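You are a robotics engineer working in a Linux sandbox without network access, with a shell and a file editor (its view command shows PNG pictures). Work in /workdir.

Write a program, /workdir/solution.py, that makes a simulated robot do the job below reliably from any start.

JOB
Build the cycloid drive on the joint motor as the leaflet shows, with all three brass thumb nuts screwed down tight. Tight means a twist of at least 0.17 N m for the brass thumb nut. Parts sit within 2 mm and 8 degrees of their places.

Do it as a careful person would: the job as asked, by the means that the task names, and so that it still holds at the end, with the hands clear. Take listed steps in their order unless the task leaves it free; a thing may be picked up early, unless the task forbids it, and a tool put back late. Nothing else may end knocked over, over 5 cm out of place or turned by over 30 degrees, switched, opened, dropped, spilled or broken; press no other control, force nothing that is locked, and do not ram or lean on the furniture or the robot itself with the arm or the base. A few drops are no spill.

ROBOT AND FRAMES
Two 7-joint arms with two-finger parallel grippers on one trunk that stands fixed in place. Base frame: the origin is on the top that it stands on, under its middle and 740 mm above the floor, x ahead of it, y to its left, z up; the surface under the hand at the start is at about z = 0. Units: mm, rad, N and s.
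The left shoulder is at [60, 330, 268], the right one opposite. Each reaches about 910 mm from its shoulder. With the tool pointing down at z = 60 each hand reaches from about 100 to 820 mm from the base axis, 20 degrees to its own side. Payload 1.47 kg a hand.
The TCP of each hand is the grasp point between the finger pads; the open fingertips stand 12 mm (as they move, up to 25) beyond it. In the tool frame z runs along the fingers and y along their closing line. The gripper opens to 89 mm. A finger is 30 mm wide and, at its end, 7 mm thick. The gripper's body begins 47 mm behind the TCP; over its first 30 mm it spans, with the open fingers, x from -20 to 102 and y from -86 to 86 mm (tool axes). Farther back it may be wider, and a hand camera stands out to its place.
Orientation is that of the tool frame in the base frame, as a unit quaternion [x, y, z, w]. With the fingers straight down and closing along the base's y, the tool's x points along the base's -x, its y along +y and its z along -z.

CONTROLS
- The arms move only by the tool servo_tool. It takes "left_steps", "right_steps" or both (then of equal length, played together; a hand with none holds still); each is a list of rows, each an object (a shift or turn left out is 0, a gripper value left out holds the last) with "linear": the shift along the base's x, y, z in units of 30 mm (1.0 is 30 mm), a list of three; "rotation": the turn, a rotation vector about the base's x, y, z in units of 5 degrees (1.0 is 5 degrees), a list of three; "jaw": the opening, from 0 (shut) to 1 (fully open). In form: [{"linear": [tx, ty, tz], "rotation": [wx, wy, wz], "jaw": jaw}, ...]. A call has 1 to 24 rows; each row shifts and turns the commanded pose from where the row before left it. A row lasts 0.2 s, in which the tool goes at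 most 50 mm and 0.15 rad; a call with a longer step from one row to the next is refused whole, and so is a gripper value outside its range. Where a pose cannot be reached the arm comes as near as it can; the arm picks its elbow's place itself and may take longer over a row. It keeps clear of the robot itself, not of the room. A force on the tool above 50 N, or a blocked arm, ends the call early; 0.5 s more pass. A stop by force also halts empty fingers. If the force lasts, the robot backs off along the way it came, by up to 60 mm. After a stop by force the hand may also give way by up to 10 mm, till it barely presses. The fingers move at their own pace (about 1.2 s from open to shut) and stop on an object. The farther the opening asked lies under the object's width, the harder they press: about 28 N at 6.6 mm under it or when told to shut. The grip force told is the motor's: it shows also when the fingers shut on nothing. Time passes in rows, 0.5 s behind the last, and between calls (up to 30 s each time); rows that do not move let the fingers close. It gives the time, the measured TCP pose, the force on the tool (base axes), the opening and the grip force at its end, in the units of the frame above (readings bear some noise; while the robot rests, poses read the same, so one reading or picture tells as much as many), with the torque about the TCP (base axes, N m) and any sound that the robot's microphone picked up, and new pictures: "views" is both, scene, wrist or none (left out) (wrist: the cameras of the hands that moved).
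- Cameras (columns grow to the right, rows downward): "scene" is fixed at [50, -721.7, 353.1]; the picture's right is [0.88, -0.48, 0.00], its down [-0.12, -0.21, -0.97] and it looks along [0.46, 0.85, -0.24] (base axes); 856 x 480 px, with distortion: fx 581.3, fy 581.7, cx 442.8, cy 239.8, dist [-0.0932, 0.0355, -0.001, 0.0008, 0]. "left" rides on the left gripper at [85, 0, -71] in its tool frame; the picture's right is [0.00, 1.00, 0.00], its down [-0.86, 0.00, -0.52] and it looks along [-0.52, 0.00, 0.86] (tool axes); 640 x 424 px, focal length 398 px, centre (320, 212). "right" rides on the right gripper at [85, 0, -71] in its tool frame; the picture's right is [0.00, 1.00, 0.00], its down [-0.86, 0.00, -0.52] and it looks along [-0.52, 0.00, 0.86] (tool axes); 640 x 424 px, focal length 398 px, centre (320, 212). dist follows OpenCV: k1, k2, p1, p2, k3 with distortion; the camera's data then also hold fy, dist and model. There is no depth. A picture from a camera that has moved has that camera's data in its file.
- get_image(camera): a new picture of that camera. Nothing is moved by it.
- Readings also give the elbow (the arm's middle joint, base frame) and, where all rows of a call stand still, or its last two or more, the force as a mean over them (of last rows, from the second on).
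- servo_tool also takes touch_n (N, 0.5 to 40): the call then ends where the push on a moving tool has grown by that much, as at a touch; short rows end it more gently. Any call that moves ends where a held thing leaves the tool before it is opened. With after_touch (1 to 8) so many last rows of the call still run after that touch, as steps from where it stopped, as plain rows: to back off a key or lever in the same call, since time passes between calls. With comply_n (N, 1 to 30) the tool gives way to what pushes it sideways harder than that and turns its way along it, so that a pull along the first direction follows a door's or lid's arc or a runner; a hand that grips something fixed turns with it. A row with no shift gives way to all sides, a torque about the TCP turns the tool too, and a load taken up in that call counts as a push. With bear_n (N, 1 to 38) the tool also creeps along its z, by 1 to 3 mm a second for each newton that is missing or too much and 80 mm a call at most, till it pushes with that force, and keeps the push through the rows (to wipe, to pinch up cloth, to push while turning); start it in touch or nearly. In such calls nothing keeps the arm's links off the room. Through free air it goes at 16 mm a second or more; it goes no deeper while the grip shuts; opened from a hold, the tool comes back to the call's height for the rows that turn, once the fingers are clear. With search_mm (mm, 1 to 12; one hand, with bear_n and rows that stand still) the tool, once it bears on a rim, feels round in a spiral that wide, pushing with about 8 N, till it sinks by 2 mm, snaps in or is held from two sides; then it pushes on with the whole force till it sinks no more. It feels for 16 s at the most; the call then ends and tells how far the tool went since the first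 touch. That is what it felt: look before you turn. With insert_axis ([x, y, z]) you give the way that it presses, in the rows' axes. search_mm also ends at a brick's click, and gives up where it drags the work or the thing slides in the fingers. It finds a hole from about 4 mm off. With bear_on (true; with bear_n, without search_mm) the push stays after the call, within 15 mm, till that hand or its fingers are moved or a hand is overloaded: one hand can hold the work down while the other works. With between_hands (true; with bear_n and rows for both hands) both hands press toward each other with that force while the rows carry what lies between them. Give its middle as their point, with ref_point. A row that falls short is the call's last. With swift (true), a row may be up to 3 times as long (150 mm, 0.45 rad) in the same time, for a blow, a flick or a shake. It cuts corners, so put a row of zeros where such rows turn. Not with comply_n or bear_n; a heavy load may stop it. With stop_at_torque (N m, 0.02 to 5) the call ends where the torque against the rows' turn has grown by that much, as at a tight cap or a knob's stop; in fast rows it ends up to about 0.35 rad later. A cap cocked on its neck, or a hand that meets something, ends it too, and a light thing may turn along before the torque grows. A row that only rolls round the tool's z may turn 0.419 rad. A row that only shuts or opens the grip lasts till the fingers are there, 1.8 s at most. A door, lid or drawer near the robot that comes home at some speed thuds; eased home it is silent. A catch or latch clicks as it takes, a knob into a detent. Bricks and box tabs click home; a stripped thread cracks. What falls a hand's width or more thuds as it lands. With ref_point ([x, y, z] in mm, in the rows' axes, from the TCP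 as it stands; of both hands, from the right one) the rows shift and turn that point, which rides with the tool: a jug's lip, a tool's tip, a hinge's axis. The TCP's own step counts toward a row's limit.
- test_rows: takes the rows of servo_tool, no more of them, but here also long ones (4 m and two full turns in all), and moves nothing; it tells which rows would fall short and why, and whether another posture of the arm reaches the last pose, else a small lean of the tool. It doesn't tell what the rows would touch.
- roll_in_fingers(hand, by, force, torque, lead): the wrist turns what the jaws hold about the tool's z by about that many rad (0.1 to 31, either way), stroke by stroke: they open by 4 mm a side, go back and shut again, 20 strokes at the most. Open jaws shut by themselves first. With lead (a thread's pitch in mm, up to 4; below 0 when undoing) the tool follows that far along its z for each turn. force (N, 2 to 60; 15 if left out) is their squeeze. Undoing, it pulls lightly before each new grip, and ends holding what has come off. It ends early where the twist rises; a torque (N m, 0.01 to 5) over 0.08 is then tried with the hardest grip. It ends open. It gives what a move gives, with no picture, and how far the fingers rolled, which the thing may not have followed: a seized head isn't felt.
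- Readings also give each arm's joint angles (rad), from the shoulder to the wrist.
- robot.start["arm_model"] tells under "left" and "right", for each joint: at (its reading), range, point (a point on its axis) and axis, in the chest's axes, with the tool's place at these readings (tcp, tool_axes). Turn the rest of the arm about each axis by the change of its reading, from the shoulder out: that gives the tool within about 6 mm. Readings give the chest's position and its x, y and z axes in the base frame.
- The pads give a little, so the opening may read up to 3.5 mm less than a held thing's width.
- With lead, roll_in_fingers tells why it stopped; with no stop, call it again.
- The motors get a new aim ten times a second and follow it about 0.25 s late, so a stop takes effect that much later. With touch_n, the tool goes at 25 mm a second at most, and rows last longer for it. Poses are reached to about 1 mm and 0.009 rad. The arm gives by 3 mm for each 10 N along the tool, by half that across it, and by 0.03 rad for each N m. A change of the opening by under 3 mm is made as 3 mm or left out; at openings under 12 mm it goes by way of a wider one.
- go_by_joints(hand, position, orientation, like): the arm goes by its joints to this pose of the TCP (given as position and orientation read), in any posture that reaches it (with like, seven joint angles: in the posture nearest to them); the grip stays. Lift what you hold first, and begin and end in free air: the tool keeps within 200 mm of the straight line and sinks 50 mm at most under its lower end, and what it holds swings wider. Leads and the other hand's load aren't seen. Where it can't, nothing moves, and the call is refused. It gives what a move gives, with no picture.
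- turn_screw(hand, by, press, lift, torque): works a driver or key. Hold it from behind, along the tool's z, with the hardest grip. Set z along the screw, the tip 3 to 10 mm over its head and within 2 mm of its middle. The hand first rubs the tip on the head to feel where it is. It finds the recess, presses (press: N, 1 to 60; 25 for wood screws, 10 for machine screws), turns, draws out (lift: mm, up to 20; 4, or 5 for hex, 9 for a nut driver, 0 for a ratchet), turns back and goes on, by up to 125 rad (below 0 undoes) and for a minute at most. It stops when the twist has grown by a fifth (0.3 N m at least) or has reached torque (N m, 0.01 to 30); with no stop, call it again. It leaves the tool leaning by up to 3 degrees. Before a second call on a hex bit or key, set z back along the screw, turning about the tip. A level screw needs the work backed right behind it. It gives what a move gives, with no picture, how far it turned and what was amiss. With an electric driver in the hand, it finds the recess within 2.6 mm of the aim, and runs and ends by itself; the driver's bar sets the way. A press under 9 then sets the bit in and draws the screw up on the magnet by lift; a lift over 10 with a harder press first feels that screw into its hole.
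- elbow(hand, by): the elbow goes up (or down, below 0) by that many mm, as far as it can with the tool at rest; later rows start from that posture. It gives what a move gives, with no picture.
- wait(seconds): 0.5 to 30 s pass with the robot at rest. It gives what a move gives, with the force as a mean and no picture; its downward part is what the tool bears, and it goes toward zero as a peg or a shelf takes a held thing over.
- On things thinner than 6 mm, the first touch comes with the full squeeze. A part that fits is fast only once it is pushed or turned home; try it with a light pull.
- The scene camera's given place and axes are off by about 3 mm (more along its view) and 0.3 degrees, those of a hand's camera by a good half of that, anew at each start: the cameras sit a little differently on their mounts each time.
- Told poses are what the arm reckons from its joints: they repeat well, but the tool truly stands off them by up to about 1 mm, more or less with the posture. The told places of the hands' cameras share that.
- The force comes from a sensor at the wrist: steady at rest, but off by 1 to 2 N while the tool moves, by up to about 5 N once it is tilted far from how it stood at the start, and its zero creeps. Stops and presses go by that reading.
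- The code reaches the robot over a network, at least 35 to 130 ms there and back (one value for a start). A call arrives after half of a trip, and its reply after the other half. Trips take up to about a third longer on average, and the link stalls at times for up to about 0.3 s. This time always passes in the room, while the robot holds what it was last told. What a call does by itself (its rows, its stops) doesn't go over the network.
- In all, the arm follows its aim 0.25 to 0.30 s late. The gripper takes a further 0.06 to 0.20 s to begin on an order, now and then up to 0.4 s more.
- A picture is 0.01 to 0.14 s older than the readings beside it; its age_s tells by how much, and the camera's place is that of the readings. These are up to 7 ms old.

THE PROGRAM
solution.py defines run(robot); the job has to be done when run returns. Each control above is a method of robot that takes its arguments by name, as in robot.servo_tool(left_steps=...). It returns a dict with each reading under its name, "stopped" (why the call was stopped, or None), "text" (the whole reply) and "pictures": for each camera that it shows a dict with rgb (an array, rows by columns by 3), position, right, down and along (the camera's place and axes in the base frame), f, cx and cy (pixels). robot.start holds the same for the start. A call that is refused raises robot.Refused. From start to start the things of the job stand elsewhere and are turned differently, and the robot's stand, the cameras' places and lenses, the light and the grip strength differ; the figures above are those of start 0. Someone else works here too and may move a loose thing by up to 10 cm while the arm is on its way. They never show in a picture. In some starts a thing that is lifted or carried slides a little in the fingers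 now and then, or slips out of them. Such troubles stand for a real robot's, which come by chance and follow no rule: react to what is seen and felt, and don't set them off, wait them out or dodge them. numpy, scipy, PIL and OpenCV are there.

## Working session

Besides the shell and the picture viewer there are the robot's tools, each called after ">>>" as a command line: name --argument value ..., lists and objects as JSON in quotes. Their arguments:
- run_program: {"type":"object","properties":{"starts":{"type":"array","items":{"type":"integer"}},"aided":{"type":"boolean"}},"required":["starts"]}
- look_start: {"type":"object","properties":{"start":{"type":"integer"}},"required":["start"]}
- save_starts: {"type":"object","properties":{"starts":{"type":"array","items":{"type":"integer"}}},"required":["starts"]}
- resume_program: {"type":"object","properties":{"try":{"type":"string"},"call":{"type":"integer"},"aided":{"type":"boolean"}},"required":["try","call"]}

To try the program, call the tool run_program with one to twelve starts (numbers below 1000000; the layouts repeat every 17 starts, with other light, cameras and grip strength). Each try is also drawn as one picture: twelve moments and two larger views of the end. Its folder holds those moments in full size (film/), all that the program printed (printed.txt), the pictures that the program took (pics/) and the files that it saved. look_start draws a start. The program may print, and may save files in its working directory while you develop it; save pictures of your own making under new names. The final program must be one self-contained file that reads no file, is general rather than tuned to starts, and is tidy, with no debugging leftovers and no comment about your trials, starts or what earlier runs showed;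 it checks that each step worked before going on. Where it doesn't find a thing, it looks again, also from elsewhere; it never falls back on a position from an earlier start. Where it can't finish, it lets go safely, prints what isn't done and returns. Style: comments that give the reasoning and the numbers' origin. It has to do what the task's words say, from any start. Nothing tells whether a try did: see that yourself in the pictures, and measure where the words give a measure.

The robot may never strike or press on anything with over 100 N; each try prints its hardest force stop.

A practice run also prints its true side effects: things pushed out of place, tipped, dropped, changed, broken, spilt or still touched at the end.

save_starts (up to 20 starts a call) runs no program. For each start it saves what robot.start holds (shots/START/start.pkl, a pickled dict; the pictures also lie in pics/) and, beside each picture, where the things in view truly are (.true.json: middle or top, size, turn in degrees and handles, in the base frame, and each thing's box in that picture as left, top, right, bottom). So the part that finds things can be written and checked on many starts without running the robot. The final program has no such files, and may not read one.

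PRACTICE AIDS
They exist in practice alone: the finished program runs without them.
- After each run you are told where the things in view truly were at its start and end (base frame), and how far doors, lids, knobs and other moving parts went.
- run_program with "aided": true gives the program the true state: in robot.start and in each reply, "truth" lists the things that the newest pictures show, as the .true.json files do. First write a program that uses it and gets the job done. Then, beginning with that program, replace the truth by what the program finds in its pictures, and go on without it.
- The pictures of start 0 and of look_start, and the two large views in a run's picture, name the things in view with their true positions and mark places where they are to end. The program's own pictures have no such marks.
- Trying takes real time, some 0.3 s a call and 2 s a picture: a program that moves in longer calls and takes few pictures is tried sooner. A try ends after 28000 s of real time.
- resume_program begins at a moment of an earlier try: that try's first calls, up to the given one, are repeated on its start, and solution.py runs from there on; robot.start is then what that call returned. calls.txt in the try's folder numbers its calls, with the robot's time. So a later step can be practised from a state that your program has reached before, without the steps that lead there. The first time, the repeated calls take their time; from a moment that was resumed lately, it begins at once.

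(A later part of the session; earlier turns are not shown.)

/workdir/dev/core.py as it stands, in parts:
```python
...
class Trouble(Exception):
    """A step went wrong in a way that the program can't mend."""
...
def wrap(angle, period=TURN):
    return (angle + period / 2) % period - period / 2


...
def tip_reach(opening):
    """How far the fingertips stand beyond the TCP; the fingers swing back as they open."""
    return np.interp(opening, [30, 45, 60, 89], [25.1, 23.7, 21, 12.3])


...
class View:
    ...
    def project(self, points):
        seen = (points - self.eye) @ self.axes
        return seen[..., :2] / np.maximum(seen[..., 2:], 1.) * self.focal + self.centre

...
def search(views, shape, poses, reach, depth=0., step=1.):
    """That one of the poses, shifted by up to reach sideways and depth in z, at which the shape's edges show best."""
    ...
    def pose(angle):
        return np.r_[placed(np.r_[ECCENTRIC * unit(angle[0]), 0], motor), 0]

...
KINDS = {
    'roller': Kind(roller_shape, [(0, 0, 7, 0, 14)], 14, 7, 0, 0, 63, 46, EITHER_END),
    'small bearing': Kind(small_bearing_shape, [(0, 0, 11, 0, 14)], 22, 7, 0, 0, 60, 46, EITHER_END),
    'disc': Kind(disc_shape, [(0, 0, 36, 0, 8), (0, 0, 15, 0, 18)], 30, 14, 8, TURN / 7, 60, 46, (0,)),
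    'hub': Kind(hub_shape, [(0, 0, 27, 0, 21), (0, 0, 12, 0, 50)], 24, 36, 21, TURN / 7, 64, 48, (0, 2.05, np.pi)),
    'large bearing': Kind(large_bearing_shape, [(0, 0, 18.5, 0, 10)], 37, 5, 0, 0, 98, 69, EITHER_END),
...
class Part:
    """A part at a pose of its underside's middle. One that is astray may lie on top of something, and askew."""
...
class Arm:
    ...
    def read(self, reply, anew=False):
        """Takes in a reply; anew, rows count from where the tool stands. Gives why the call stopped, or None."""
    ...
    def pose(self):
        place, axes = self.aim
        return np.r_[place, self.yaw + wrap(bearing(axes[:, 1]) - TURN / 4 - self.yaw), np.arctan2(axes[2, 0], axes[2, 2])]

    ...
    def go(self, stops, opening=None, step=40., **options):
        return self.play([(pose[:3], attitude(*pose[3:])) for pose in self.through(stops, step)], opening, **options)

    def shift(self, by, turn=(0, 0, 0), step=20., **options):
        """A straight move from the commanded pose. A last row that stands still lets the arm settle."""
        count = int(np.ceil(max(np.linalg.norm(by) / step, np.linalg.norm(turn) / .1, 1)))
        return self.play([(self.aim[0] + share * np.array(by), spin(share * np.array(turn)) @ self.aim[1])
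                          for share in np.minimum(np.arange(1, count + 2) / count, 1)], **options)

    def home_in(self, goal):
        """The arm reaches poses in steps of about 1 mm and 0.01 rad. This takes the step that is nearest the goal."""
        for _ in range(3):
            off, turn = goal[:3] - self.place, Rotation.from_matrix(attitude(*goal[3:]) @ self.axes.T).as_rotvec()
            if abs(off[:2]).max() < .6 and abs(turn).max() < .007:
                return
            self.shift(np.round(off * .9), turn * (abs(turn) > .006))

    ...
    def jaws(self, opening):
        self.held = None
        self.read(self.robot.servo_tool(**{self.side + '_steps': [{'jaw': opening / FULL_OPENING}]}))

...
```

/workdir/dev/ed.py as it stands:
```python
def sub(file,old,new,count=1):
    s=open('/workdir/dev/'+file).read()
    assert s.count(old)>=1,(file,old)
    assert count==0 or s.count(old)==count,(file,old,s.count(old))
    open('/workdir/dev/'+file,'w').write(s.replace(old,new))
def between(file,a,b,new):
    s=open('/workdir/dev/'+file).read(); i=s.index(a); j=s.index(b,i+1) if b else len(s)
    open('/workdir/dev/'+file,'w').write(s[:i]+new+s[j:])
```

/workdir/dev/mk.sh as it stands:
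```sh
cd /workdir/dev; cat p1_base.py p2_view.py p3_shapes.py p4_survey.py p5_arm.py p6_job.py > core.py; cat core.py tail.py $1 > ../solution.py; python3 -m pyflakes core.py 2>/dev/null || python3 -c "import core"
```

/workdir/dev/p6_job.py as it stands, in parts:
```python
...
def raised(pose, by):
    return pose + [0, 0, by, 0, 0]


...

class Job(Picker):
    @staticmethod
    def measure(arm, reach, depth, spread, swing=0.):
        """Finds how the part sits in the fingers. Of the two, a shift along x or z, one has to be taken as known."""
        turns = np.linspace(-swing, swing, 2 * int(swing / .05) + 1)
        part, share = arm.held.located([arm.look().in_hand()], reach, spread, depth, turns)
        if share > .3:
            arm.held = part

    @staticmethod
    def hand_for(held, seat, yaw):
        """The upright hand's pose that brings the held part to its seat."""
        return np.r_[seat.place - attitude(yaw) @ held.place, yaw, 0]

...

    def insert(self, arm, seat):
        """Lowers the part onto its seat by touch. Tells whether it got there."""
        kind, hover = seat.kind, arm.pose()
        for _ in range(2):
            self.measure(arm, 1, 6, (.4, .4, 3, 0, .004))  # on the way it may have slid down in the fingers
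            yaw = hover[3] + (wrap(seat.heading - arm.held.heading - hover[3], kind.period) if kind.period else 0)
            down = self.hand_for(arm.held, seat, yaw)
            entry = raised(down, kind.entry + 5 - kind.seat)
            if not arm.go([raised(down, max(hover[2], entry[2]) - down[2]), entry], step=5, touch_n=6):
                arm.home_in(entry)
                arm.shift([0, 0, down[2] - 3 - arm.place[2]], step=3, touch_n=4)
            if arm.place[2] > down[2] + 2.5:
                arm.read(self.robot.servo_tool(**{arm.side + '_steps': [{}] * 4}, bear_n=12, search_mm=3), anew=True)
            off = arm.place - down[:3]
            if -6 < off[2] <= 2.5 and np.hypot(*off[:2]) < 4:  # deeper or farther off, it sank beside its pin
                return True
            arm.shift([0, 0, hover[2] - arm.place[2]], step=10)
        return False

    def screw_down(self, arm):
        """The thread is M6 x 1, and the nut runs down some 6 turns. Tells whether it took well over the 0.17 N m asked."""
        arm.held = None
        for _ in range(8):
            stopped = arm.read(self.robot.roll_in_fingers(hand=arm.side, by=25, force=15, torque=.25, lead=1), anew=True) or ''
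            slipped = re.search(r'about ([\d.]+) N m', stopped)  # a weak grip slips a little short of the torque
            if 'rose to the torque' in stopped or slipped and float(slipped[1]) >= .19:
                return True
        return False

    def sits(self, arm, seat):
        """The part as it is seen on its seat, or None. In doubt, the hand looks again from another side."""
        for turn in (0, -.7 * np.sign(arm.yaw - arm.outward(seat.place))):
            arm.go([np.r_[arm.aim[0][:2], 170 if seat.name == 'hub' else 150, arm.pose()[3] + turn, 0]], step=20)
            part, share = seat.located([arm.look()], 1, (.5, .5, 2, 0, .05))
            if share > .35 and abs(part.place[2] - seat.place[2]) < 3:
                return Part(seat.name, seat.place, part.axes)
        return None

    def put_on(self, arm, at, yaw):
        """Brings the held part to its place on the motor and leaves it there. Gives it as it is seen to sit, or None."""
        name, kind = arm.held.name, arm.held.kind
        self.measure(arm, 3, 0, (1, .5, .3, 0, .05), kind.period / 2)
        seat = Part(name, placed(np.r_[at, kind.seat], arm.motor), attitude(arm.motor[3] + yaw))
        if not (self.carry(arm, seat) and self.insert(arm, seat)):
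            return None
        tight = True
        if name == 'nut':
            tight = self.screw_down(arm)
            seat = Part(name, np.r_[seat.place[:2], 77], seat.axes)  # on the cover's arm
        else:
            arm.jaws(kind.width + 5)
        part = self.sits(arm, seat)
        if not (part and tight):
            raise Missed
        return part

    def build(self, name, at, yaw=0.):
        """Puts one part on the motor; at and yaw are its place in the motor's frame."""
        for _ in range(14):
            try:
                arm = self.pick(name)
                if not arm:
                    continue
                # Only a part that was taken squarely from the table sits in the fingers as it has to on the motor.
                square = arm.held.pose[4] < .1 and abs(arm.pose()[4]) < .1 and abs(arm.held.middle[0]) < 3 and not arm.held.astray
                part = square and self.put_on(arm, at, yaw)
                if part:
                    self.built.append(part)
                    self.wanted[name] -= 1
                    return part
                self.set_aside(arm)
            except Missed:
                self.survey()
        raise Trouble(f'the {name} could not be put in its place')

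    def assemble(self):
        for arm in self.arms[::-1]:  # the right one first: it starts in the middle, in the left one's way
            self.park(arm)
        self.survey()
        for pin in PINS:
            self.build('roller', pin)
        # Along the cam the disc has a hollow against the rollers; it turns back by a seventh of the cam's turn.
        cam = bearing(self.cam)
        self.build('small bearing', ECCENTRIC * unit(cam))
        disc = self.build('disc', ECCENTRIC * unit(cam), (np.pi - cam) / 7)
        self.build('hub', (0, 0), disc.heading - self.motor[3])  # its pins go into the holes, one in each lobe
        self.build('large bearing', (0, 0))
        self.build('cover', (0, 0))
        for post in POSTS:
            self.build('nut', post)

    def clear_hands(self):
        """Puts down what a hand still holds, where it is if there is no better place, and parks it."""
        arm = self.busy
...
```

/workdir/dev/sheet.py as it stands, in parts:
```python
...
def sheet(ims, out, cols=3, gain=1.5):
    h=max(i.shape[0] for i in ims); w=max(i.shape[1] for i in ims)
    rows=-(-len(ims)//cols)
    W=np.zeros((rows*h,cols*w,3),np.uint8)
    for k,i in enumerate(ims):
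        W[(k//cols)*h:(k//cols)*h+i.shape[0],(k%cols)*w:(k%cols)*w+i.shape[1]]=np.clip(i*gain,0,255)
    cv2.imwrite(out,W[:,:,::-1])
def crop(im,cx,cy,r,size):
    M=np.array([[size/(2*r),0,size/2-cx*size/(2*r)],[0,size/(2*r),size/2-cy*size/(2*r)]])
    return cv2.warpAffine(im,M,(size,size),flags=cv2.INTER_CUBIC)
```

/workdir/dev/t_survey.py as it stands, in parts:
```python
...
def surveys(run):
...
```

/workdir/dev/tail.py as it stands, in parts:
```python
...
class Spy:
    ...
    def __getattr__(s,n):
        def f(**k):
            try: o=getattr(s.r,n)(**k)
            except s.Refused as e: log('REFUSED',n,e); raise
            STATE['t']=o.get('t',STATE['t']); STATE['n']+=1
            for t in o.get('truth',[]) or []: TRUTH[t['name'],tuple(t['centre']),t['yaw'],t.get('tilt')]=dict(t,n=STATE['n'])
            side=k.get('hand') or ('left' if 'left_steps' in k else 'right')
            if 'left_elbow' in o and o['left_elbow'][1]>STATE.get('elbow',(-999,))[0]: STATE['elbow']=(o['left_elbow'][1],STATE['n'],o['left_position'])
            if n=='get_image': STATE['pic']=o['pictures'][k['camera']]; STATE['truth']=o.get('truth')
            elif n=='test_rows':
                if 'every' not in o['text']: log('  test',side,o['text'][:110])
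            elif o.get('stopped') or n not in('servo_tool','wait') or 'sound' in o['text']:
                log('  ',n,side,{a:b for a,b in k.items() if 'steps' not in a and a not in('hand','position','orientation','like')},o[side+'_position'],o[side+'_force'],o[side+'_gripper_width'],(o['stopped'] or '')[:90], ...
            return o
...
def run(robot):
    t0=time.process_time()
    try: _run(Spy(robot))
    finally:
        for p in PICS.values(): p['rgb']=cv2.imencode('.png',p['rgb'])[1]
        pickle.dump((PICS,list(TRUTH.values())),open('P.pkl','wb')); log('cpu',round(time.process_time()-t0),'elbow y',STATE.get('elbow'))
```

>>> resume_program --try "031_start28" --call 569 --aided true

```text
start 28: the program ran to its end; ended at 1279 s after 226 calls; force stops 0; side effects: none; picture: runs/033_start28/film.png
truly, at the start (base frame, mm): bronze roller middle [364.0, 208.0, 7.0], turned -11.0 degrees; bronze roller middle [210.0, 3.0, 7.0], turned -70.0 degrees; bronze roller middle [453.0, 74.0, 7.0], turned 84.0 degrees; bronze roller middle [164.0, 288.0, 7.0], turned 116.0 degrees; bronze roller middle [388.0, -136.0, 7.0], turned -157.0 degrees; bronze roller middle [433.0, 153.0, 7.0], turned 140.0 degrees; bronze roller middle [272.0, 277.0, 7.0], turned -14.0 degrees; bronze roller middle [405.0, 203.0, 7.0], turned 24.0 degrees; small bearing middle [146.0, 20.0, 7.0], turned 179.0 degrees; large bearing middle [167.0, -57.0, 5.0], turned 150.0 degrees; lobed disc middle [295.0, -185.0, 9.0], turned 78.0 degrees; output hub middle [157.0, -246.0, 25.0], turned 108.0 degrees; three-armed cover middle [545.0, -267.0, 9.0], turned 19.0 degrees; brass thumb nut middle [351.0, 130.0, 7.0], turned -42.0 degrees; brass thumb nut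 middle [404.0, 303.0, 7.0], turned -98.0 degrees; brass thumb nut middle [427.0, 256.0, 7.0], turned -38.0 degrees
truly, at the end (base frame, mm): bronze roller middle [307.0, 8.0, 53.0], turned -63.0 degrees; bronze roller middle [363.0, 8.0, 53.0], turned -107.0 degrees; bronze roller middle [364.0, -49.0, 53.0], turned 126.0 degrees; bronze roller middle [335.0, -60.0, 53.0], turned -52.0 degrees; bronze roller middle [295.0, -20.0, 53.0], turned -6.0 degrees; large bearing middle [335.0, -20.0, 74.0], turned 126.0 degrees; lobed disc middle [335.0, -24.0, 55.0], turned 119.0 degrees; output hub middle [335.0, -20.0, 73.0], turned 118.0 degrees; three-armed cover middle [327.0, -7.0, 80.0], turned 30.0 degrees; brass thumb nut middle [398.0, -20.0, 83.0], turned -81.0 degrees; brass thumb nut middle [404.0, 303.0, 7.0], turned -98.0 degrees; brass thumb nut middle [427.0, 256.0, 7.0], turned -38.0 degrees; cycloid drive leaflet middle [630.0, 74.0, 133.0], turned -92.0 degrees
roll [397.1, -19.5, 106.2] w 35.5 |  ['fingers rolled: 3.403', 'strokes: 3'] [-35.0]
zero [-0.009  0.01  -0.021] 0.0033071891388307376
0 0 hand -24.0 [397.9, -20.1, 106.1] Tz -0.004 F [0.2 0.  0. ] w 23.1 [-38.0]
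0 1 hand -26.8 [397.9, -20.1, 106.1] Tz -0.009 F [ 0.2 -0.  -0. ] w 23.1 [-41.0]
0 2 hand -30.0 [397.9, -20.1, 106.1] Tz 0.01 F [ 0.1 -0.1  0.2] w 23.1 [-44.0]
0 3 hand -33.1 [397.9, -20.1, 106.1] Tz -0.017 F [ 0.3 -0.1  0. ] w 23.1 [-47.0]
1 0 hand -36.1 [397.8, -20.0, 106.0] Tz 0.01 F [0.2 0.1 0.2] w 23.1 [-50.0]
1 1 hand -39.2 [397.8, -20.0, 106.0] Tz 0.018 F [0.3 0.1 0.4] w 23.1 [-53.0]
1 2 hand -41.9 [397.8, -20.0, 106.0] Tz 0.026 F [ 0.3 -0.   0.2] w 23.1 [-56.0]
1 3 hand -45.0 [397.8, -20.0, 106.0] Tz 0.025 F [ 0.3 -0.   0.1] w 23.1 [-59.0]
2 0 hand -48.0 [397.8, -20.0, 105.9] Tz 0.033 F [ 0.3 -0.  -0.1] w 23.1 [-62.0]
2 1 hand -51.1 [397.8, -19.9, 105.9] Tz 0.038 F [-2.   1.7  1.2] w 23.1 [-65.0]
2 2 hand -53.9 [397.8, -20.0, 105.9] Tz 0.03 F [0.2 0.  0.3] w 23.1 [-67.0]
2 3 hand -57.1 [397.8, -20.0, 105.9] Tz 0.04 F [ 0.1 -0.   0.3] w 23.1 [-70.0]
3 0 hand -60.0 [398.0, -20.9, 105.6] Tz 0.046 F [-1.7 -2.2  0.1] w 23.1 [-72.0]
3 1 hand -62.9 [398.0, -20.9, 105.6] Tz 0.076 F [-1.4 -2.4  0.1] w 23.6 [-75.0]
3 2 hand -65.9 [397.8, -20.7, 105.6] Tz 0.076 F [-1.6 -2.5  0. ] w 23.6 [-76.0]
3 3 hand -69.1 [397.9, -20.0, 105.6] Tz 0.075 F [-1.6 -2.1  0.3] w 23.6 [-77.0]
4 0 hand -71.9 [397.7, -19.9, 105.8] Tz 0.07 F [-2.8  1.5  0.2] w 24.0 [-77.0]
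4 1 hand -75.1 [397.7, -20.4, 105.9] Tz -0.009 F [ 0.3 -0.4  0.2] w 24.0 [-77.0]
4 2 hand -78.1 [397.7, -20.3, 106.0] Tz 0.006 F [ 0.6 -0.1  0.2] w 24.0 [-77.0]
4 3 hand -80.9 [397.8, -20.4, 106.1] Tz -0.017 F [-2.9  1.3  0.2] w 24.0 [-77.0]
roll 60 0.15 [397.8, -19.5, 106.6] w 36.7 | the twist at the wrist rose to the torque asked for ['fingers rolled: 0.017', 'strokes: 2'] [-77.0]
roll 60 0.18 [397.8, -20.2, 106.5] w 35.5 | the twist at the wrist rose to the torque asked for ['fingers rolled: 0.017', 'strokes: 2'] [-77.0]
roll 60 0.2 [397.7, -20.3, 107.2] w 35.5 | the twist at the wrist rose to the torque asked for ['fingers rolled: 0.017', 'strokes: 2'] [-78.0]
roll 60 0.22 [397.7, -18.9, 106.3] w 35.5 |  ['fingers rolled: 3.002', 'strokes: 4'] [-79.0]
roll 60 0.25 [397.7, -20.1, 106.2] w 36.0 |  ['fingers rolled: 3.002', 'strokes: 4'] [-80.0]
roll 60 0.3 [398.3, -19.1, 106.1] w 36.0 |  ['fingers rolled: 3.002', 'strokes: 3'] [-81.0]
```

```bash
cd /workdir; cut -c1-330 runs/033_start28/printed.txt
```

```text
roll [397.1, -19.5, 106.2] w 35.5 |  ['fingers rolled: 3.403', 'strokes: 3'] [-35.0]
zero [-0.009  0.01  -0.021] 0.0033071891388307376
0 0 hand -24.0 [397.9, -20.1, 106.1] Tz -0.004 F [0.2 0.  0. ] w 23.1 [-38.0]
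0 1 hand -26.8 [397.9, -20.1, 106.1] Tz -0.009 F [ 0.2 -0.  -0. ] w 23.1 [-41.0]
0 2 hand -30.0 [397.9, -20.1, 106.1] Tz 0.01 F [ 0.1 -0.1  0.2] w 23.1 [-44.0]
0 3 hand -33.1 [397.9, -20.1, 106.1] Tz -0.017 F [ 0.3 -0.1  0. ] w 23.1 [-47.0]
1 0 hand -36.1 [397.8, -20.0, 106.0] Tz 0.01 F [0.2 0.1 0.2] w 23.1 [-50.0]
1 1 hand -39.2 [397.8, -20.0, 106.0] Tz 0.018 F [0.3 0.1 0.4] w 23.1 [-53.0]
1 2 hand -41.9 [397.8, -20.0, 106.0] Tz 0.026 F [ 0.3 -0.   0.2] w 23.1 [-56.0]
1 3 hand -45.0 [397.8, -20.0, 106.0] Tz 0.025 F [ 0.3 -0.   0.1] w 23.1 [-59.0]
2 0 hand -48.0 [397.8, -20.0, 105.9] Tz 0.033 F [ 0.3 -0.  -0.1] w 23.1 [-62.0]
2 1 hand -51.1 [397.8, -19.9, 105.9] Tz 0.038 F [-2.   1.7  1.2] w 23.1 [-65.0]
2 2 hand -53.9 [397.8, -20.0, 105.9] Tz 0.03 F [0.2 0.  0.3] w 23.1 [-67.0]
2 3 hand -57.1 [397.8, -20.0, 105.9] Tz 0.04 F [ 0.1 -0.   0.3] w 23.1 [-70.0]
3 0 hand -60.0 [398.0, -20.9, 105.6] Tz 0.046 F [-1.7 -2.2  0.1] w 23.1 [-72.0]
3 1 hand -62.9 [398.0, -20.9, 105.6] Tz 0.076 F [-1.4 -2.4  0.1] w 23.6 [-75.0]
3 2 hand -65.9 [397.8, -20.7, 105.6] Tz 0.076 F [-1.6 -2.5  0. ] w 23.6 [-76.0]
3 3 hand -69.1 [397.9, -20.0, 105.6] Tz 0.075 F [-1.6 -2.1  0.3] w 23.6 [-77.0]
4 0 hand -71.9 [397.7, -19.9, 105.8] Tz 0.07 F [-2.8  1.5  0.2] w 24.0 [-77.0]
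4 1 hand -75.1 [397.7, -20.4, 105.9] Tz -0.009 F [ 0.3 -0.4  0.2] w 24.0 [-77.0]
4 2 hand -78.1 [397.7, -20.3, 106.0] Tz 0.006 F [ 0.6 -0.1  0.2] w 24.0 [-77.0]
4 3 hand -80.9 [397.8, -20.4, 106.1] Tz -0.017 F [-2.9  1.3  0.2] w 24.0 [-77.0]
roll 60 0.15 [397.8, -19.5, 106.6] w 36.7 | the twist at the wrist rose to the torque asked for ['fingers rolled: 0.017', 'strokes: 2'] [-77.0]
roll 60 0.18 [397.8, -20.2, 106.5] w 35.5 | the twist at the wrist rose to the torque asked for ['fingers rolled: 0.017', 'strokes: 2'] [-77.0]
roll 60 0.2 [397.7, -20.3, 107.2] w 35.5 | the twist at the wrist rose to the torque asked for ['fingers rolled: 0.017', 'strokes: 2'] [-78.0]
roll 60 0.22 [397.7, -18.9, 106.3] w 35.5 |  ['fingers rolled: 3.002', 'strokes: 4'] [-79.0]
roll 60 0.25 [397.7, -20.1, 106.2] w 36.0 |  ['fingers rolled: 3.002', 'strokes: 4'] [-80.0]
roll 60 0.3 [398.3, -19.1, 106.1] w 36.0 |  ['fingers rolled: 3.002', 'strokes: 3'] [-81.0]
```

```bash
cd /workdir/dev; cat ed.py; grep -h "N m" ../runs/0*/log.txt | cut -c1-260 | sed 's/.*\] [0-9.]* //' | sort | uniq -c | sort -rn | head -5
```

```text
def sub(file,old,new,count=1):
    s=open('/workdir/dev/'+file).read()
    assert s.count(old)>=1,(file,old)
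    assert count==0 or s.count(old)==count,(file,old,s.count(old))
    open('/workdir/dev/'+file,'w').write(s.replace(old,new))
def between(file,a,b,new):
    s=open('/workdir/dev/'+file).read(); i=s.index(a); j=s.index(b,i+1) if b else len(s)
    open('/workdir/dev/'+file,'w').write(s[:i]+new+s[j:])
      1 it turns too hard, or the strokes slip, at about 0.24 N m ['fingers rolled: 4.643']
      1 it turns too hard, or the strokes slip, at about 0.23 N m ['fingers rolled: 2.234']
```

```bash
cd /workdir/dev; python3 - <<'E'
from ed import *
between('p6_job.py','    def insert(self, arm, seat):','    def sits(self','''    def insert(self, arm, seat):
        """Lowers the part onto its seat by touch. Tells whether it got there.

        A part that lands on top of its pin feels its way on. The cover would be levered round in the fingers by that,
        as its holes are far out, so it is lifted and tried one step of the arm further to each side.
        """
        kind, hover, wide = seat.kind, arm.pose(), seat.name == 'cover'
        for *aside, turn in NUDGES if wide else NUDGES[:1] * 2:
            self.measure(arm, 1, 6, (.4, .4, 3, 0, .004))  # on the way it may have slid down in the fingers
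            yaw = hover[3] + (wrap(seat.heading - arm.held.heading - hover[3], kind.period) if kind.period else 0)
            down = self.hand_for(arm.held, seat, yaw + turn) + [*aside, 0, 0, 0]
            entry = raised(down, kind.entry + 5 - kind.seat)
            if not arm.go([raised(down, max(hover[2], entry[2]) - down[2]), entry], step=5, touch_n=6):
                arm.home_in(entry)
                arm.shift([0, 0, down[2] - 3 - arm.place[2]], step=1.5 if wide else 3, touch_n=4)
            if arm.place[2] > down[2] + 2.5 and not wide:
                arm.read(self.robot.servo_tool(**{arm.side + '_steps': [{}] * 4}, bear_n=12, search_mm=3), anew=True)
            off = arm.place - down[:3]
            if -6 < off[2] <= 2.5 and np.hypot(*off[:2]) < 4:  # deeper or farther off, it sank beside its pin
                return True
            arm.shift([0, 0, hover[2] - arm.place[2]], step=10)
        return False

    def roll(self, arm, by, torque):
        """Turns the nut with the hardest grip, along its M6 x 1 thread. Tells whether it took the torque.

        The hand sinks with the lead even while the pads slip, and fingertips that rubbed on the cover would feign a twist.
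        """
        lowest = NUT_HOME + tip_reach(KINDS['nut'].width) + 1.5
        if arm.place[2] < lowest + 2.5:
            arm.shift([0, 0, lowest + 3.5 - arm.place[2]])
        reply = self.robot.roll_in_fingers(hand=arm.side, by=by, force=60, torque=torque, lead=1)
        stopped = arm.read(reply, anew=True) or ''
        slipped = re.search(r'about ([\\d.]+) N m', stopped)
        return arm.place[2] > lowest and ('rose to the torque' in stopped or bool(slipped) and float(slipped[1]) >= torque)

    def screw_down(self, arm):
        """Runs the nut down its 6 turns till it takes a little over the torque asked. Tells whether it did."""
        arm.held = None
        tight = any(self.roll(arm, 25, TIGHT + .01) for _ in range(7))
        self.roll(arm, 6, .25)  # a margin: as much more as the pads can give, which for a weak grip is about 0.2 N m
        return tight

''')
sub('p6_job.py','''class Job(Picker):
    @staticmethod''','''TIGHT = .17  # N m, as the job asks
NUT_HOME = 77  # the top of the cover's arms
NUDGES = [(0, 0, 0), (1, 0, 0), (-1, 0, 0), (0, 1, 0), (0, -1, 0), (0, 0, .01), (0, 0, -.01)]  # x, y, yaw


class Job(Picker):
    def __init__(self, robot):
        super().__init__(robot)
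        self.slack = 0  # nuts that are on but didn't take the torque

    @staticmethod''')
between('p6_job.py','        tight = True\n','    def build(','''        if name == 'nut':
            tight = self.screw_down(arm)
            seat = Part(name, np.r_[seat.place[:2], NUT_HOME], seat.axes)
        else:
            arm.jaws(kind.width + 5)
        part = self.sits(arm, seat)
        if not part:
            raise Missed
        self.slack += name == 'nut' and not tight
        return part

''')
sub('p6_job.py','''            self.build('nut', post)
''','''            self.build('nut', post)
        if self.slack:
            raise Trouble(f'{self.slack} of the nuts did not take {TIGHT} N m')
''')
sub('tail.py',"""o[side+'_gripper_width'],(o['stopped']""","""o[side+'_gripper_width'],(o['stopped']""")
sub('tail.py',"""            if n=='get_image':""","""            if side+'_finger_force' in o: STATE['grip',side]=max(STATE.get(('grip',side),0),o[side+'_finger_force'])
            if n=='get_image':""")
sub('tail.py',"""'elbow y',STATE.get('elbow'))""","""'grip',STATE.get(('grip','left')),STATE.get(('grip','right')),'elbow y',STATE.get('elbow'))""")
sub('tail.py',"""elif o.get('stopped') or n not in""","""elif o.get('stopped') or 'search_mm' in k or n not in""")
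E
sh mk.sh; cat > t_steel.py <<'E'
from t_survey import *
for run in ('030_start12','030_start13','030_start15','030_start16','027_start1','027_start11'):
    for n,V,T,motor,leaf,total,P in surveys(run):
        print(run,n,len(V),[(kind(t),t['centre'],t['tilt']) for t in T if kind(t) not in('roller','nut')])
E
python3 t_steel.py | cut -c1-330
```

```text
030_start12 67 8 [('small bearing', [86.0, -27.0, 7.0], 0), ('large bearing', [169.0, 24.0, 5.0], 0), ('disc', [443.0, 32.0, 9.0], 0), ('hub', [160.0, -224.0, 25.0], 0), ('cover', [336.0, -223.0, 9.0], 0)]
030_start12 137 8 [('small bearing', [220.0, -13.0, 13.0], 0), ('large bearing', [163.0, 11.0, 5.0], 0), ('disc', [443.0, 32.0, 9.0], 0), ('hub', [160.0, -224.0, 25.0], 0), ('cover', [336.0, -223.0, 9.0], 0)]
030_start12 164 16 [('small bearing', [220.0, -13.0, 13.0], 0), ('large bearing', [163.0, 11.0, 5.0], 0), ('disc', [443.0, 32.0, 9.0], 0), ('hub', [160.0, -224.0, 25.0], 0), ('cover', [336.0, -223.0, 9.0], 0)]
030_start12 260 8 [('small bearing', [220.0, -13.0, 13.0], 0), ('large bearing', [163.0, 11.0, 5.0], 0), ('disc', [420.0, 18.0, 9.0], 0), ('hub', [360.0, -87.0, 25.0], 107), ('cover', [336.0, -223.0, 9.0], 0)]
030_start12 287 16 [('small bearing', [220.0, -13.0, 13.0], 0), ('large bearing', [163.0, 11.0, 5.0], 0), ('disc', [420.0, 18.0, 9.0], 0), ('hub', [360.0, -87.0, 25.0], 107), ('cover', [336.0, -223.0, 9.0], 0)]
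030_start13 67 8 [('small bearing', [152.0, 3.0, 7.0], 0), ('large bearing', [253.0, 50.0, 5.0], 0), ('disc', [487.0, -63.0, 9.0], 0), ('hub', [495.0, -291.0, 25.0], 0), ('cover', [286.0, -241.0, 9.0], 0)]
030_start13 134 8 [('small bearing', [230.0, -12.0, 7.0], 0), ('large bearing', [268.0, 31.0, 5.0], 0), ('disc', [487.0, -63.0, 9.0], 0), ('hub', [495.0, -291.0, 25.0], 0), ('cover', [286.0, -241.0, 9.0], 0)]
030_start13 198 8 [('small bearing', [230.0, -12.0, 7.0], 0), ('large bearing', [268.0, 31.0, 5.0], 0), ('disc', [454.0, -62.0, 9.0], 0), ('hub', [540.0, -265.0, 22.0], 118), ('cover', [286.0, -241.0, 9.0], 0)]
030_start13 263 8 [('small bearing', [230.0, -12.0, 7.0], 0), ('large bearing', [268.0, 31.0, 5.0], 0), ('disc', [454.0, -62.0, 9.0], 0), ('hub', [540.0, -265.0, 22.0], 118), ('cover', [333.0, -123.0, 62.0], 17)]
030_start13 289 16 [('small bearing', [230.0, -12.0, 7.0], 0), ('large bearing', [268.0, 31.0, 5.0], 0), ('disc', [454.0, -62.0, 9.0], 0), ('hub', [540.0, -265.0, 22.0], 118), ('cover', [333.0, -123.0, 62.0], 17)]
030_start15 67 8 [('small bearing', [478.0, -8.0, 7.0], 0), ('large bearing', [377.0, -107.0, 5.0], 0), ('disc', [212.0, -53.0, 9.0], 0), ('hub', [284.0, -158.0, 25.0], 0), ('cover', [455.0, -243.0, 9.0], 0)]
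030_start15 139 8 [('small bearing', [476.0, 82.0, 7.0], 0), ('large bearing', [382.0, -30.0, 5.0], 0), ('disc', [212.0, -53.0, 9.0], 0), ('hub', [284.0, -158.0, 25.0], 0), ('cover', [455.0, -243.0, 9.0], 0)]
030_start15 204 8 [('small bearing', [476.0, 82.0, 7.0], 0), ('large bearing', [397.0, -34.0, 5.0], 0), ('disc', [231.0, -32.0, 9.0], 0), ('hub', [449.0, -106.0, 22.0], 118), ('cover', [455.0, -243.0, 9.0], 0)]
030_start15 269 8 [('small bearing', [476.0, 82.0, 7.0], 0), ('large bearing', [392.0, -24.0, 5.0], 0), ('disc', [231.0, -32.0, 9.0], 0), ('hub', [442.0, -99.0, 22.0], 118), ('cover', [427.0, -75.0, 46.0], 38)]
030_start16 67 8 [('small bearing', [206.0, -135.0, 7.0], 0), ('large bearing', [179.0, -239.0, 5.0], 0), ('disc', [329.0, -267.0, 9.0], 0), ('hub', [508.0, -76.0, 25.0], 0), ('cover', [476.0, -285.0, 9.0], 0)]
030_start16 153 8 [('small bearing', [242.0, -111.0, 7.0], 0), ('large bearing', [253.0, -177.0, 19.0], 90), ('disc', [329.0, -267.0, 9.0], 0), ('hub', [508.0, -76.0, 25.0], 0), ('cover', [476.0, -285.0, 9.0], 0)]
030_start16 222 8 [('small bearing', [242.0, -111.0, 7.0], 0), ('large bearing', [253.0, -177.0, 19.0], 90), ('disc', [342.0, -220.0, 9.0], 0), ('hub', [557.0, 17.0, 28.0], 75), ('cover', [476.0, -285.0, 9.0], 0)]
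030_start16 249 16 [('small bearing', [242.0, -111.0, 7.0], 0), ('large bearing', [253.0, -177.0, 19.0], 90), ('disc', [342.0, -220.0, 9.0], 0), ('hub', [557.0, 17.0, 28.0], 75), ('cover', [476.0, -285.0, 9.0], 0)]
030_start16 316 8 [('small bearing', [238.0, -111.0, 7.0], 0), ('large bearing', [253.0, -177.0, 19.0], 90), ('disc', [342.0, -220.0, 9.0], 0), ('hub', [557.0, 17.0, 28.0], 75), ('cover', [455.0, -221.0, 9.0], 0)]
030_start16 343 16 [('small bearing', [238.0, -111.0, 7.0], 0), ('large bearing', [253.0, -177.0, 19.0], 90), ('disc', [342.0, -220.0, 9.0], 0), ('hub', [557.0, 17.0, 28.0], 75), ('cover', [455.0, -221.0, 9.0], 0)]
027_start1 67 8 [('small bearing', [141.0, 55.0, 7.0], 0), ('large bearing', [136.0, -182.0, 5.0], 0), ('disc', [347.0, -124.0, 9.0], 0), ('hub', [331.0, -236.0, 25.0], 0), ('cover', [474.0, -185.0, 9.0], 0)]
027_start1 114 8 [('small bearing', [141.0, 55.0, 7.0], 0), ('large bearing', [136.0, -182.0, 5.0], 0), ('disc', [347.0, -124.0, 9.0], 0), ('hub', [331.0, -236.0, 25.0], 0), ('cover', [474.0, -185.0, 9.0], 0)]
027_start1 189 8 [('small bearing', [141.0, 55.0, 7.0], 0), ('large bearing', [136.0, -182.0, 5.0], 0), ('disc', [347.0, -124.0, 9.0], 0), ('hub', [331.0, -236.0, 25.0], 0), ('cover', [474.0, -185.0, 9.0], 0)]
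027_start1 300 8 [('small bearing', [141.0, 55.0, 7.0], 0), ('large bearing', [136.0, -182.0, 5.0], 0), ('disc', [347.0, -124.0, 9.0], 0), ('hub', [331.0, -236.0, 25.0], 0), ('cover', [474.0, -185.0, 9.0], 0)]
027_start1 491 8 [('small bearing', [290.0, 11.0, 53.0], 180), ('large bearing', [136.0, -182.0, 5.0], 0), ('disc', [347.0, -124.0, 9.0], 0), ('hub', [331.0, -236.0, 25.0], 0), ('cover', [474.0, -185.0, 9.0], 0)]
027_start1 518 16 [('small bearing', [290.0, 11.0, 53.0], 180), ('large bearing', [136.0, -182.0, 5.0], 0), ('disc', [347.0, -124.0, 9.0], 0), ('hub', [331.0, -236.0, 25.0], 0), ('cover', [474.0, -185.0, 9.0], 0)]
027_start1 637 8 [('small bearing', [290.0, 11.0, 53.0], 180), ('large bearing', [136.0, -182.0, 5.0], 0), ('disc', [347.0, -124.0, 9.0], 0), ('hub', [331.0, -236.0, 25.0], 0), ('cover', [474.0, -185.0, 9.0], 0)]
027_start1 664 16 [('small bearing', [290.0, 11.0, 53.0], 180), ('large bearing', [136.0, -182.0, 5.0], 0), ('disc', [347.0, -124.0, 9.0], 0), ('hub', [331.0, -236.0, 25.0], 0), ('cover', [474.0, -185.0, 9.0], 0)]
027_start1 773 8 [('small bearing', [290.0, 11.0, 53.0], 180), ('large bearing', [136.0, -182.0, 5.0], 0), ('disc', [347.0, -124.0, 9.0], 0), ('hub', [331.0, -236.0, 25.0], 0), ('cover', [474.0, -185.0, 9.0], 0)]
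027_start1 800 16 [('small bearing', [290.0, 11.0, 53.0], 180), ('large bearing', [136.0, -182.0, 5.0], 0), ('disc', [347.0, -124.0, 9.0], 0), ('hub', [331.0, -236.0, 25.0], 0), ('cover', [474.0, -185.0, 9.0], 0)]
027_start11 67 8 [('large bearing', [167.0, -57.0, 5.0], 0), ('disc', [295.0, -185.0, 9.0], 0), ('hub', [157.0, -246.0, 25.0], 0), ('cover', [545.0, -267.0, 9.0], 0), ('small bearing', [146.0, 20.0, 7.0], 0)]
027_start11 113 8 [('small bearing', [146.0, 20.0, 7.0], 0), ('large bearing', [167.0, -57.0, 5.0], 0), ('disc', [295.0, -185.0, 9.0], 0), ('hub', [157.0, -246.0, 25.0], 0), ('cover', [545.0, -267.0, 9.0], 0)]
027_start11 140 16 [('small bearing', [146.0, 20.0, 7.0], 0), ('large bearing', [167.0, -57.0, 5.0], 0), ('disc', [295.0, -185.0, 9.0], 0), ('hub', [157.0, -246.0, 25.0], 0), ('cover', [545.0, -267.0, 9.0], 0)]
027_start11 246 8 [('large bearing', [167.0, -57.0, 5.0], 0), ('disc', [295.0, -185.0, 9.0], 0), ('hub', [157.0, -246.0, 25.0], 0), ('cover', [545.0, -267.0, 9.0], 0), ('small bearing', [146.0, 20.0, 7.0], 0)]
027_start11 273 16 [('large bearing', [167.0, -57.0, 5.0], 0), ('disc', [295.0, -185.0, 9.0], 0), ('hub', [157.0, -246.0, 25.0], 0), ('cover', [545.0, -267.0, 9.0], 0), ('small bearing', [146.0, 20.0, 7.0], 0)]
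027_start11 441 8 [('small bearing', [146.0, 20.0, 7.0], 0), ('large bearing', [167.0, -57.0, 5.0], 0), ('disc', [295.0, -185.0, 9.0], 0), ('hub', [157.0, -246.0, 25.0], 0), ('cover', [545.0, -267.0, 9.0], 0)]
027_start11 468 16 [('small bearing', [146.0, 20.0, 7.0], 0), ('large bearing', [167.0, -57.0, 5.0], 0), ('disc', [295.0, -185.0, 9.0], 0), ('hub', [157.0, -246.0, 25.0], 0), ('cover', [545.0, -267.0, 9.0], 0)]
027_start11 547 8 [('small bearing', [202.0, -4.0, 7.0], 0), ('large bearing', [167.0, -57.0, 5.0], 0), ('disc', [295.0, -185.0, 9.0], 0), ('hub', [157.0, -246.0, 25.0], 0), ('cover', [545.0, -267.0, 9.0], 0)]
027_start11 625 8 [('small bearing', [335.0, -23.0, 53.0], 0), ('large bearing', [167.0, -57.0, 5.0], 0), ('disc', [291.0, -224.0, 9.0], 180), ('hub', [157.0, -246.0, 25.0], 0), ('cover', [545.0, -267.0, 9.0], 0)]
027_start11 653 16 [('small bearing', [335.0, -23.0, 53.0], 0), ('large bearing', [167.0, -57.0, 5.0], 0), ('disc', [291.0, -224.0, 9.0], 180), ('hub', [157.0, -246.0, 25.0], 0), ('cover', [545.0, -267.0, 9.0], 0)]
027_start11 691 8 [('large bearing', [167.0, -57.0, 5.0], 0), ('disc', [291.0, -224.0, 9.0], 180), ('hub', [157.0, -246.0, 25.0], 0), ('cover', [545.0, -267.0, 9.0], 0), ('small bearing', [335.0, -23.0, 53.0], 0)]
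027_start11 729 8 [('small bearing', [335.0, -23.0, 53.0], 0), ('large bearing', [167.0, -57.0, 5.0], 0), ('disc', [291.0, -224.0, 9.0], 180), ('hub', [157.0, -246.0, 25.0], 0), ('cover', [545.0, -267.0, 9.0], 0)]
027_start11 756 16 [('small bearing', [335.0, -23.0, 53.0], 0), ('large bearing', [167.0, -57.0, 5.0], 0), ('disc', [291.0, -224.0, 9.0], 180), ('hub', [157.0, -246.0, 25.0], 0), ('cover', [545.0, -267.0, 9.0], 0)]
027_start11 795 8 [('large bearing', [167.0, -57.0, 5.0], 0), ('disc', [291.0, -224.0, 9.0], 180), ('hub', [157.0, -246.0, 25.0], 0), ('cover', [545.0, -267.0, 9.0], 0), ('small bearing', [335.0, -23.0, 53.0], 0)]
027_start11 833 8 [('small bearing', [335.0, -23.0, 53.0], 0), ('large bearing', [167.0, -57.0, 5.0], 0), ('disc', [291.0, -224.0, 9.0], 180), ('hub', [157.0, -246.0, 25.0], 0), ('cover', [545.0, -267.0, 9.0], 0)]
027_start11 860 16 [('small bearing', [335.0, -23.0, 53.0], 0), ('large bearing', [167.0, -57.0, 5.0], 0), ('disc', [291.0, -224.0, 9.0], 180), ('hub', [157.0, -246.0, 25.0], 0), ('cover', [545.0, -267.0, 9.0], 0)]
027_start11 898 8 [('large bearing', [167.0, -57.0, 5.0], 0), ('disc', [291.0, -224.0, 9.0], 180), ('hub', [157.0, -246.0, 25.0], 0), ('cover', [545.0, -267.0, 9.0], 0), ('small bearing', [335.0, -23.0, 53.0], 0)]
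027_start11 937 8 [('small bearing', [335.0, -23.0, 53.0], 0), ('large bearing', [167.0, -57.0, 5.0], 0), ('disc', [291.0, -224.0, 9.0], 180), ('hub', [157.0, -246.0, 25.0], 0), ('cover', [545.0, -267.0, 9.0], 0)]
027_start11 964 16 [('small bearing', [335.0, -23.0, 53.0], 0), ('large bearing', [167.0, -57.0, 5.0], 0), ('disc', [291.0, -224.0, 9.0], 180), ('hub', [157.0, -246.0, 25.0], 0), ('cover', [545.0, -267.0, 9.0], 0)]
027_start11 1002 8 [('large bearing', [167.0, -57.0, 5.0], 0), ('disc', [291.0, -224.0, 9.0], 180), ('hub', [157.0, -246.0, 25.0], 0), ('cover', [545.0, -267.0, 9.0], 0), ('small bearing', [335.0, -23.0, 53.0], 0)]
027_start11 1040 8 [('small bearing', [335.0, -23.0, 53.0], 0), ('large bearing', [167.0, -57.0, 5.0], 0), ('disc', [291.0, -224.0, 9.0], 180), ('hub', [157.0, -246.0, 25.0], 0), ('cover', [545.0, -267.0, 9.0], 0)]
027_start11 1068 16 [('small bearing', [335.0, -23.0, 53.0], 0), ('large bearing', [167.0, -57.0, 5.0], 0), ('disc', [291.0, -224.0, 9.0], 180), ('hub', [157.0, -246.0, 25.0], 0), ('cover', [545.0, -267.0, 9.0], 0)]
027_start11 1106 8 [('large bearing', [167.0, -57.0, 5.0], 0), ('disc', [291.0, -224.0, 9.0], 180), ('hub', [157.0, -246.0, 25.0], 0), ('cover', [545.0, -267.0, 9.0], 0), ('small bearing', [335.0, -23.0, 53.0], 0)]
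027_start11 1144 8 [('small bearing', [335.0, -23.0, 53.0], 0), ('large bearing', [167.0, -57.0, 5.0], 0), ('disc', [291.0, -224.0, 9.0], 180), ('hub', [157.0, -246.0, 25.0], 0), ('cover', [545.0, -267.0, 9.0], 0)]
027_start11 1171 16 [('small bearing', [335.0, -23.0, 53.0], 0), ('large bearing', [167.0, -57.0, 5.0], 0), ('disc', [291.0, -224.0, 9.0], 180), ('hub', [157.0, -246.0, 25.0], 0), ('cover', [545.0, -267.0, 9.0], 0)]
027_start11 1210 8 [('large bearing', [167.0, -57.0, 5.0], 0), ('disc', [291.0, -224.0, 9.0], 180), ('hub', [157.0, -246.0, 25.0], 0), ('cover', [545.0, -267.0, 9.0], 0), ('small bearing', [335.0, -23.0, 53.0], 0)]
027_start11 1248 8 [('small bearing', [335.0, -23.0, 53.0], 0), ('large bearing', [167.0, -57.0, 5.0], 0), ('disc', [291.0, -224.0, 9.0], 180), ('hub', [157.0, -246.0, 25.0], 0), ('cover', [545.0, -267.0, 9.0], 0)]
027_start11 1275 16 [('small bearing', [335.0, -23.0, 53.0], 0), ('large bearing', [167.0, -57.0, 5.0], 0), ('disc', [291.0, -224.0, 9.0], 180), ('hub', [157.0, -246.0, 25.0], 0), ('cover', [545.0, -267.0, 9.0], 0)]
027_start11 1313 8 [('large bearing', [167.0, -57.0, 5.0], 0), ('disc', [291.0, -224.0, 9.0], 180), ('hub', [157.0, -246.0, 25.0], 0), ('cover', [545.0, -267.0, 9.0], 0), ('small bearing', [335.0, -23.0, 53.0], 0)]
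```

```bash
cd /workdir/dev; cat > t_steel.py <<'E'
from t_survey import *
CASES=[('030_start12',137),('030_start12',164),('030_start12',260),('030_start12',287),('030_start13',198),('030_start13',263),('030_start13',289),('030_start15',204),('030_start15',269),('030_start16',153),('030_start16',222),('030_start16',249),('030_start16',316),('030_start16',343),('027_start1',491),('027_start1',518),('027_start11',625),('027_start11',653)]
def cases(sel=None):
    for run in dict(CASES):
        for n,V,T,motor,leaf,total,P in surveys(run):
            if (run,n) in CASES and (sel is None or (run,n) in sel): yield run,n,V,T,motor,leaf,P
if __name__=='__main__':
    ims=[]
    for run,n,V,T,motor,leaf,P in cases([('030_start12',287),('030_start13',289),('030_start16',343)]):
        for t in T:
            if kind(t) in('hub','small bearing','large bearing') and (t['tilt']>5 or t['centre'][2]==13):
                c=np.array(t['centre']); k=0
                for v in sorted(V,key=lambda v:np.linalg.norm(v.eye-c)):
                    p=v.project(c[None])[0]
                    if 30<p[0]<610 and 30<p[1]<394 and v.free[int(p[1]),int(p[0])] and k<5:
                        ims.append(np.clip(crop(v.image,p[0],p[1],55,220)*150,0,255).astype(np.uint8)); k+=1
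                ims+= [np.zeros((220,220,3),np.uint8)]*(5-k)
    sheet(ims,'/workdir/pics/s.png',5,1)
E
python3 t_steel.py
```

```text
(no output)
```

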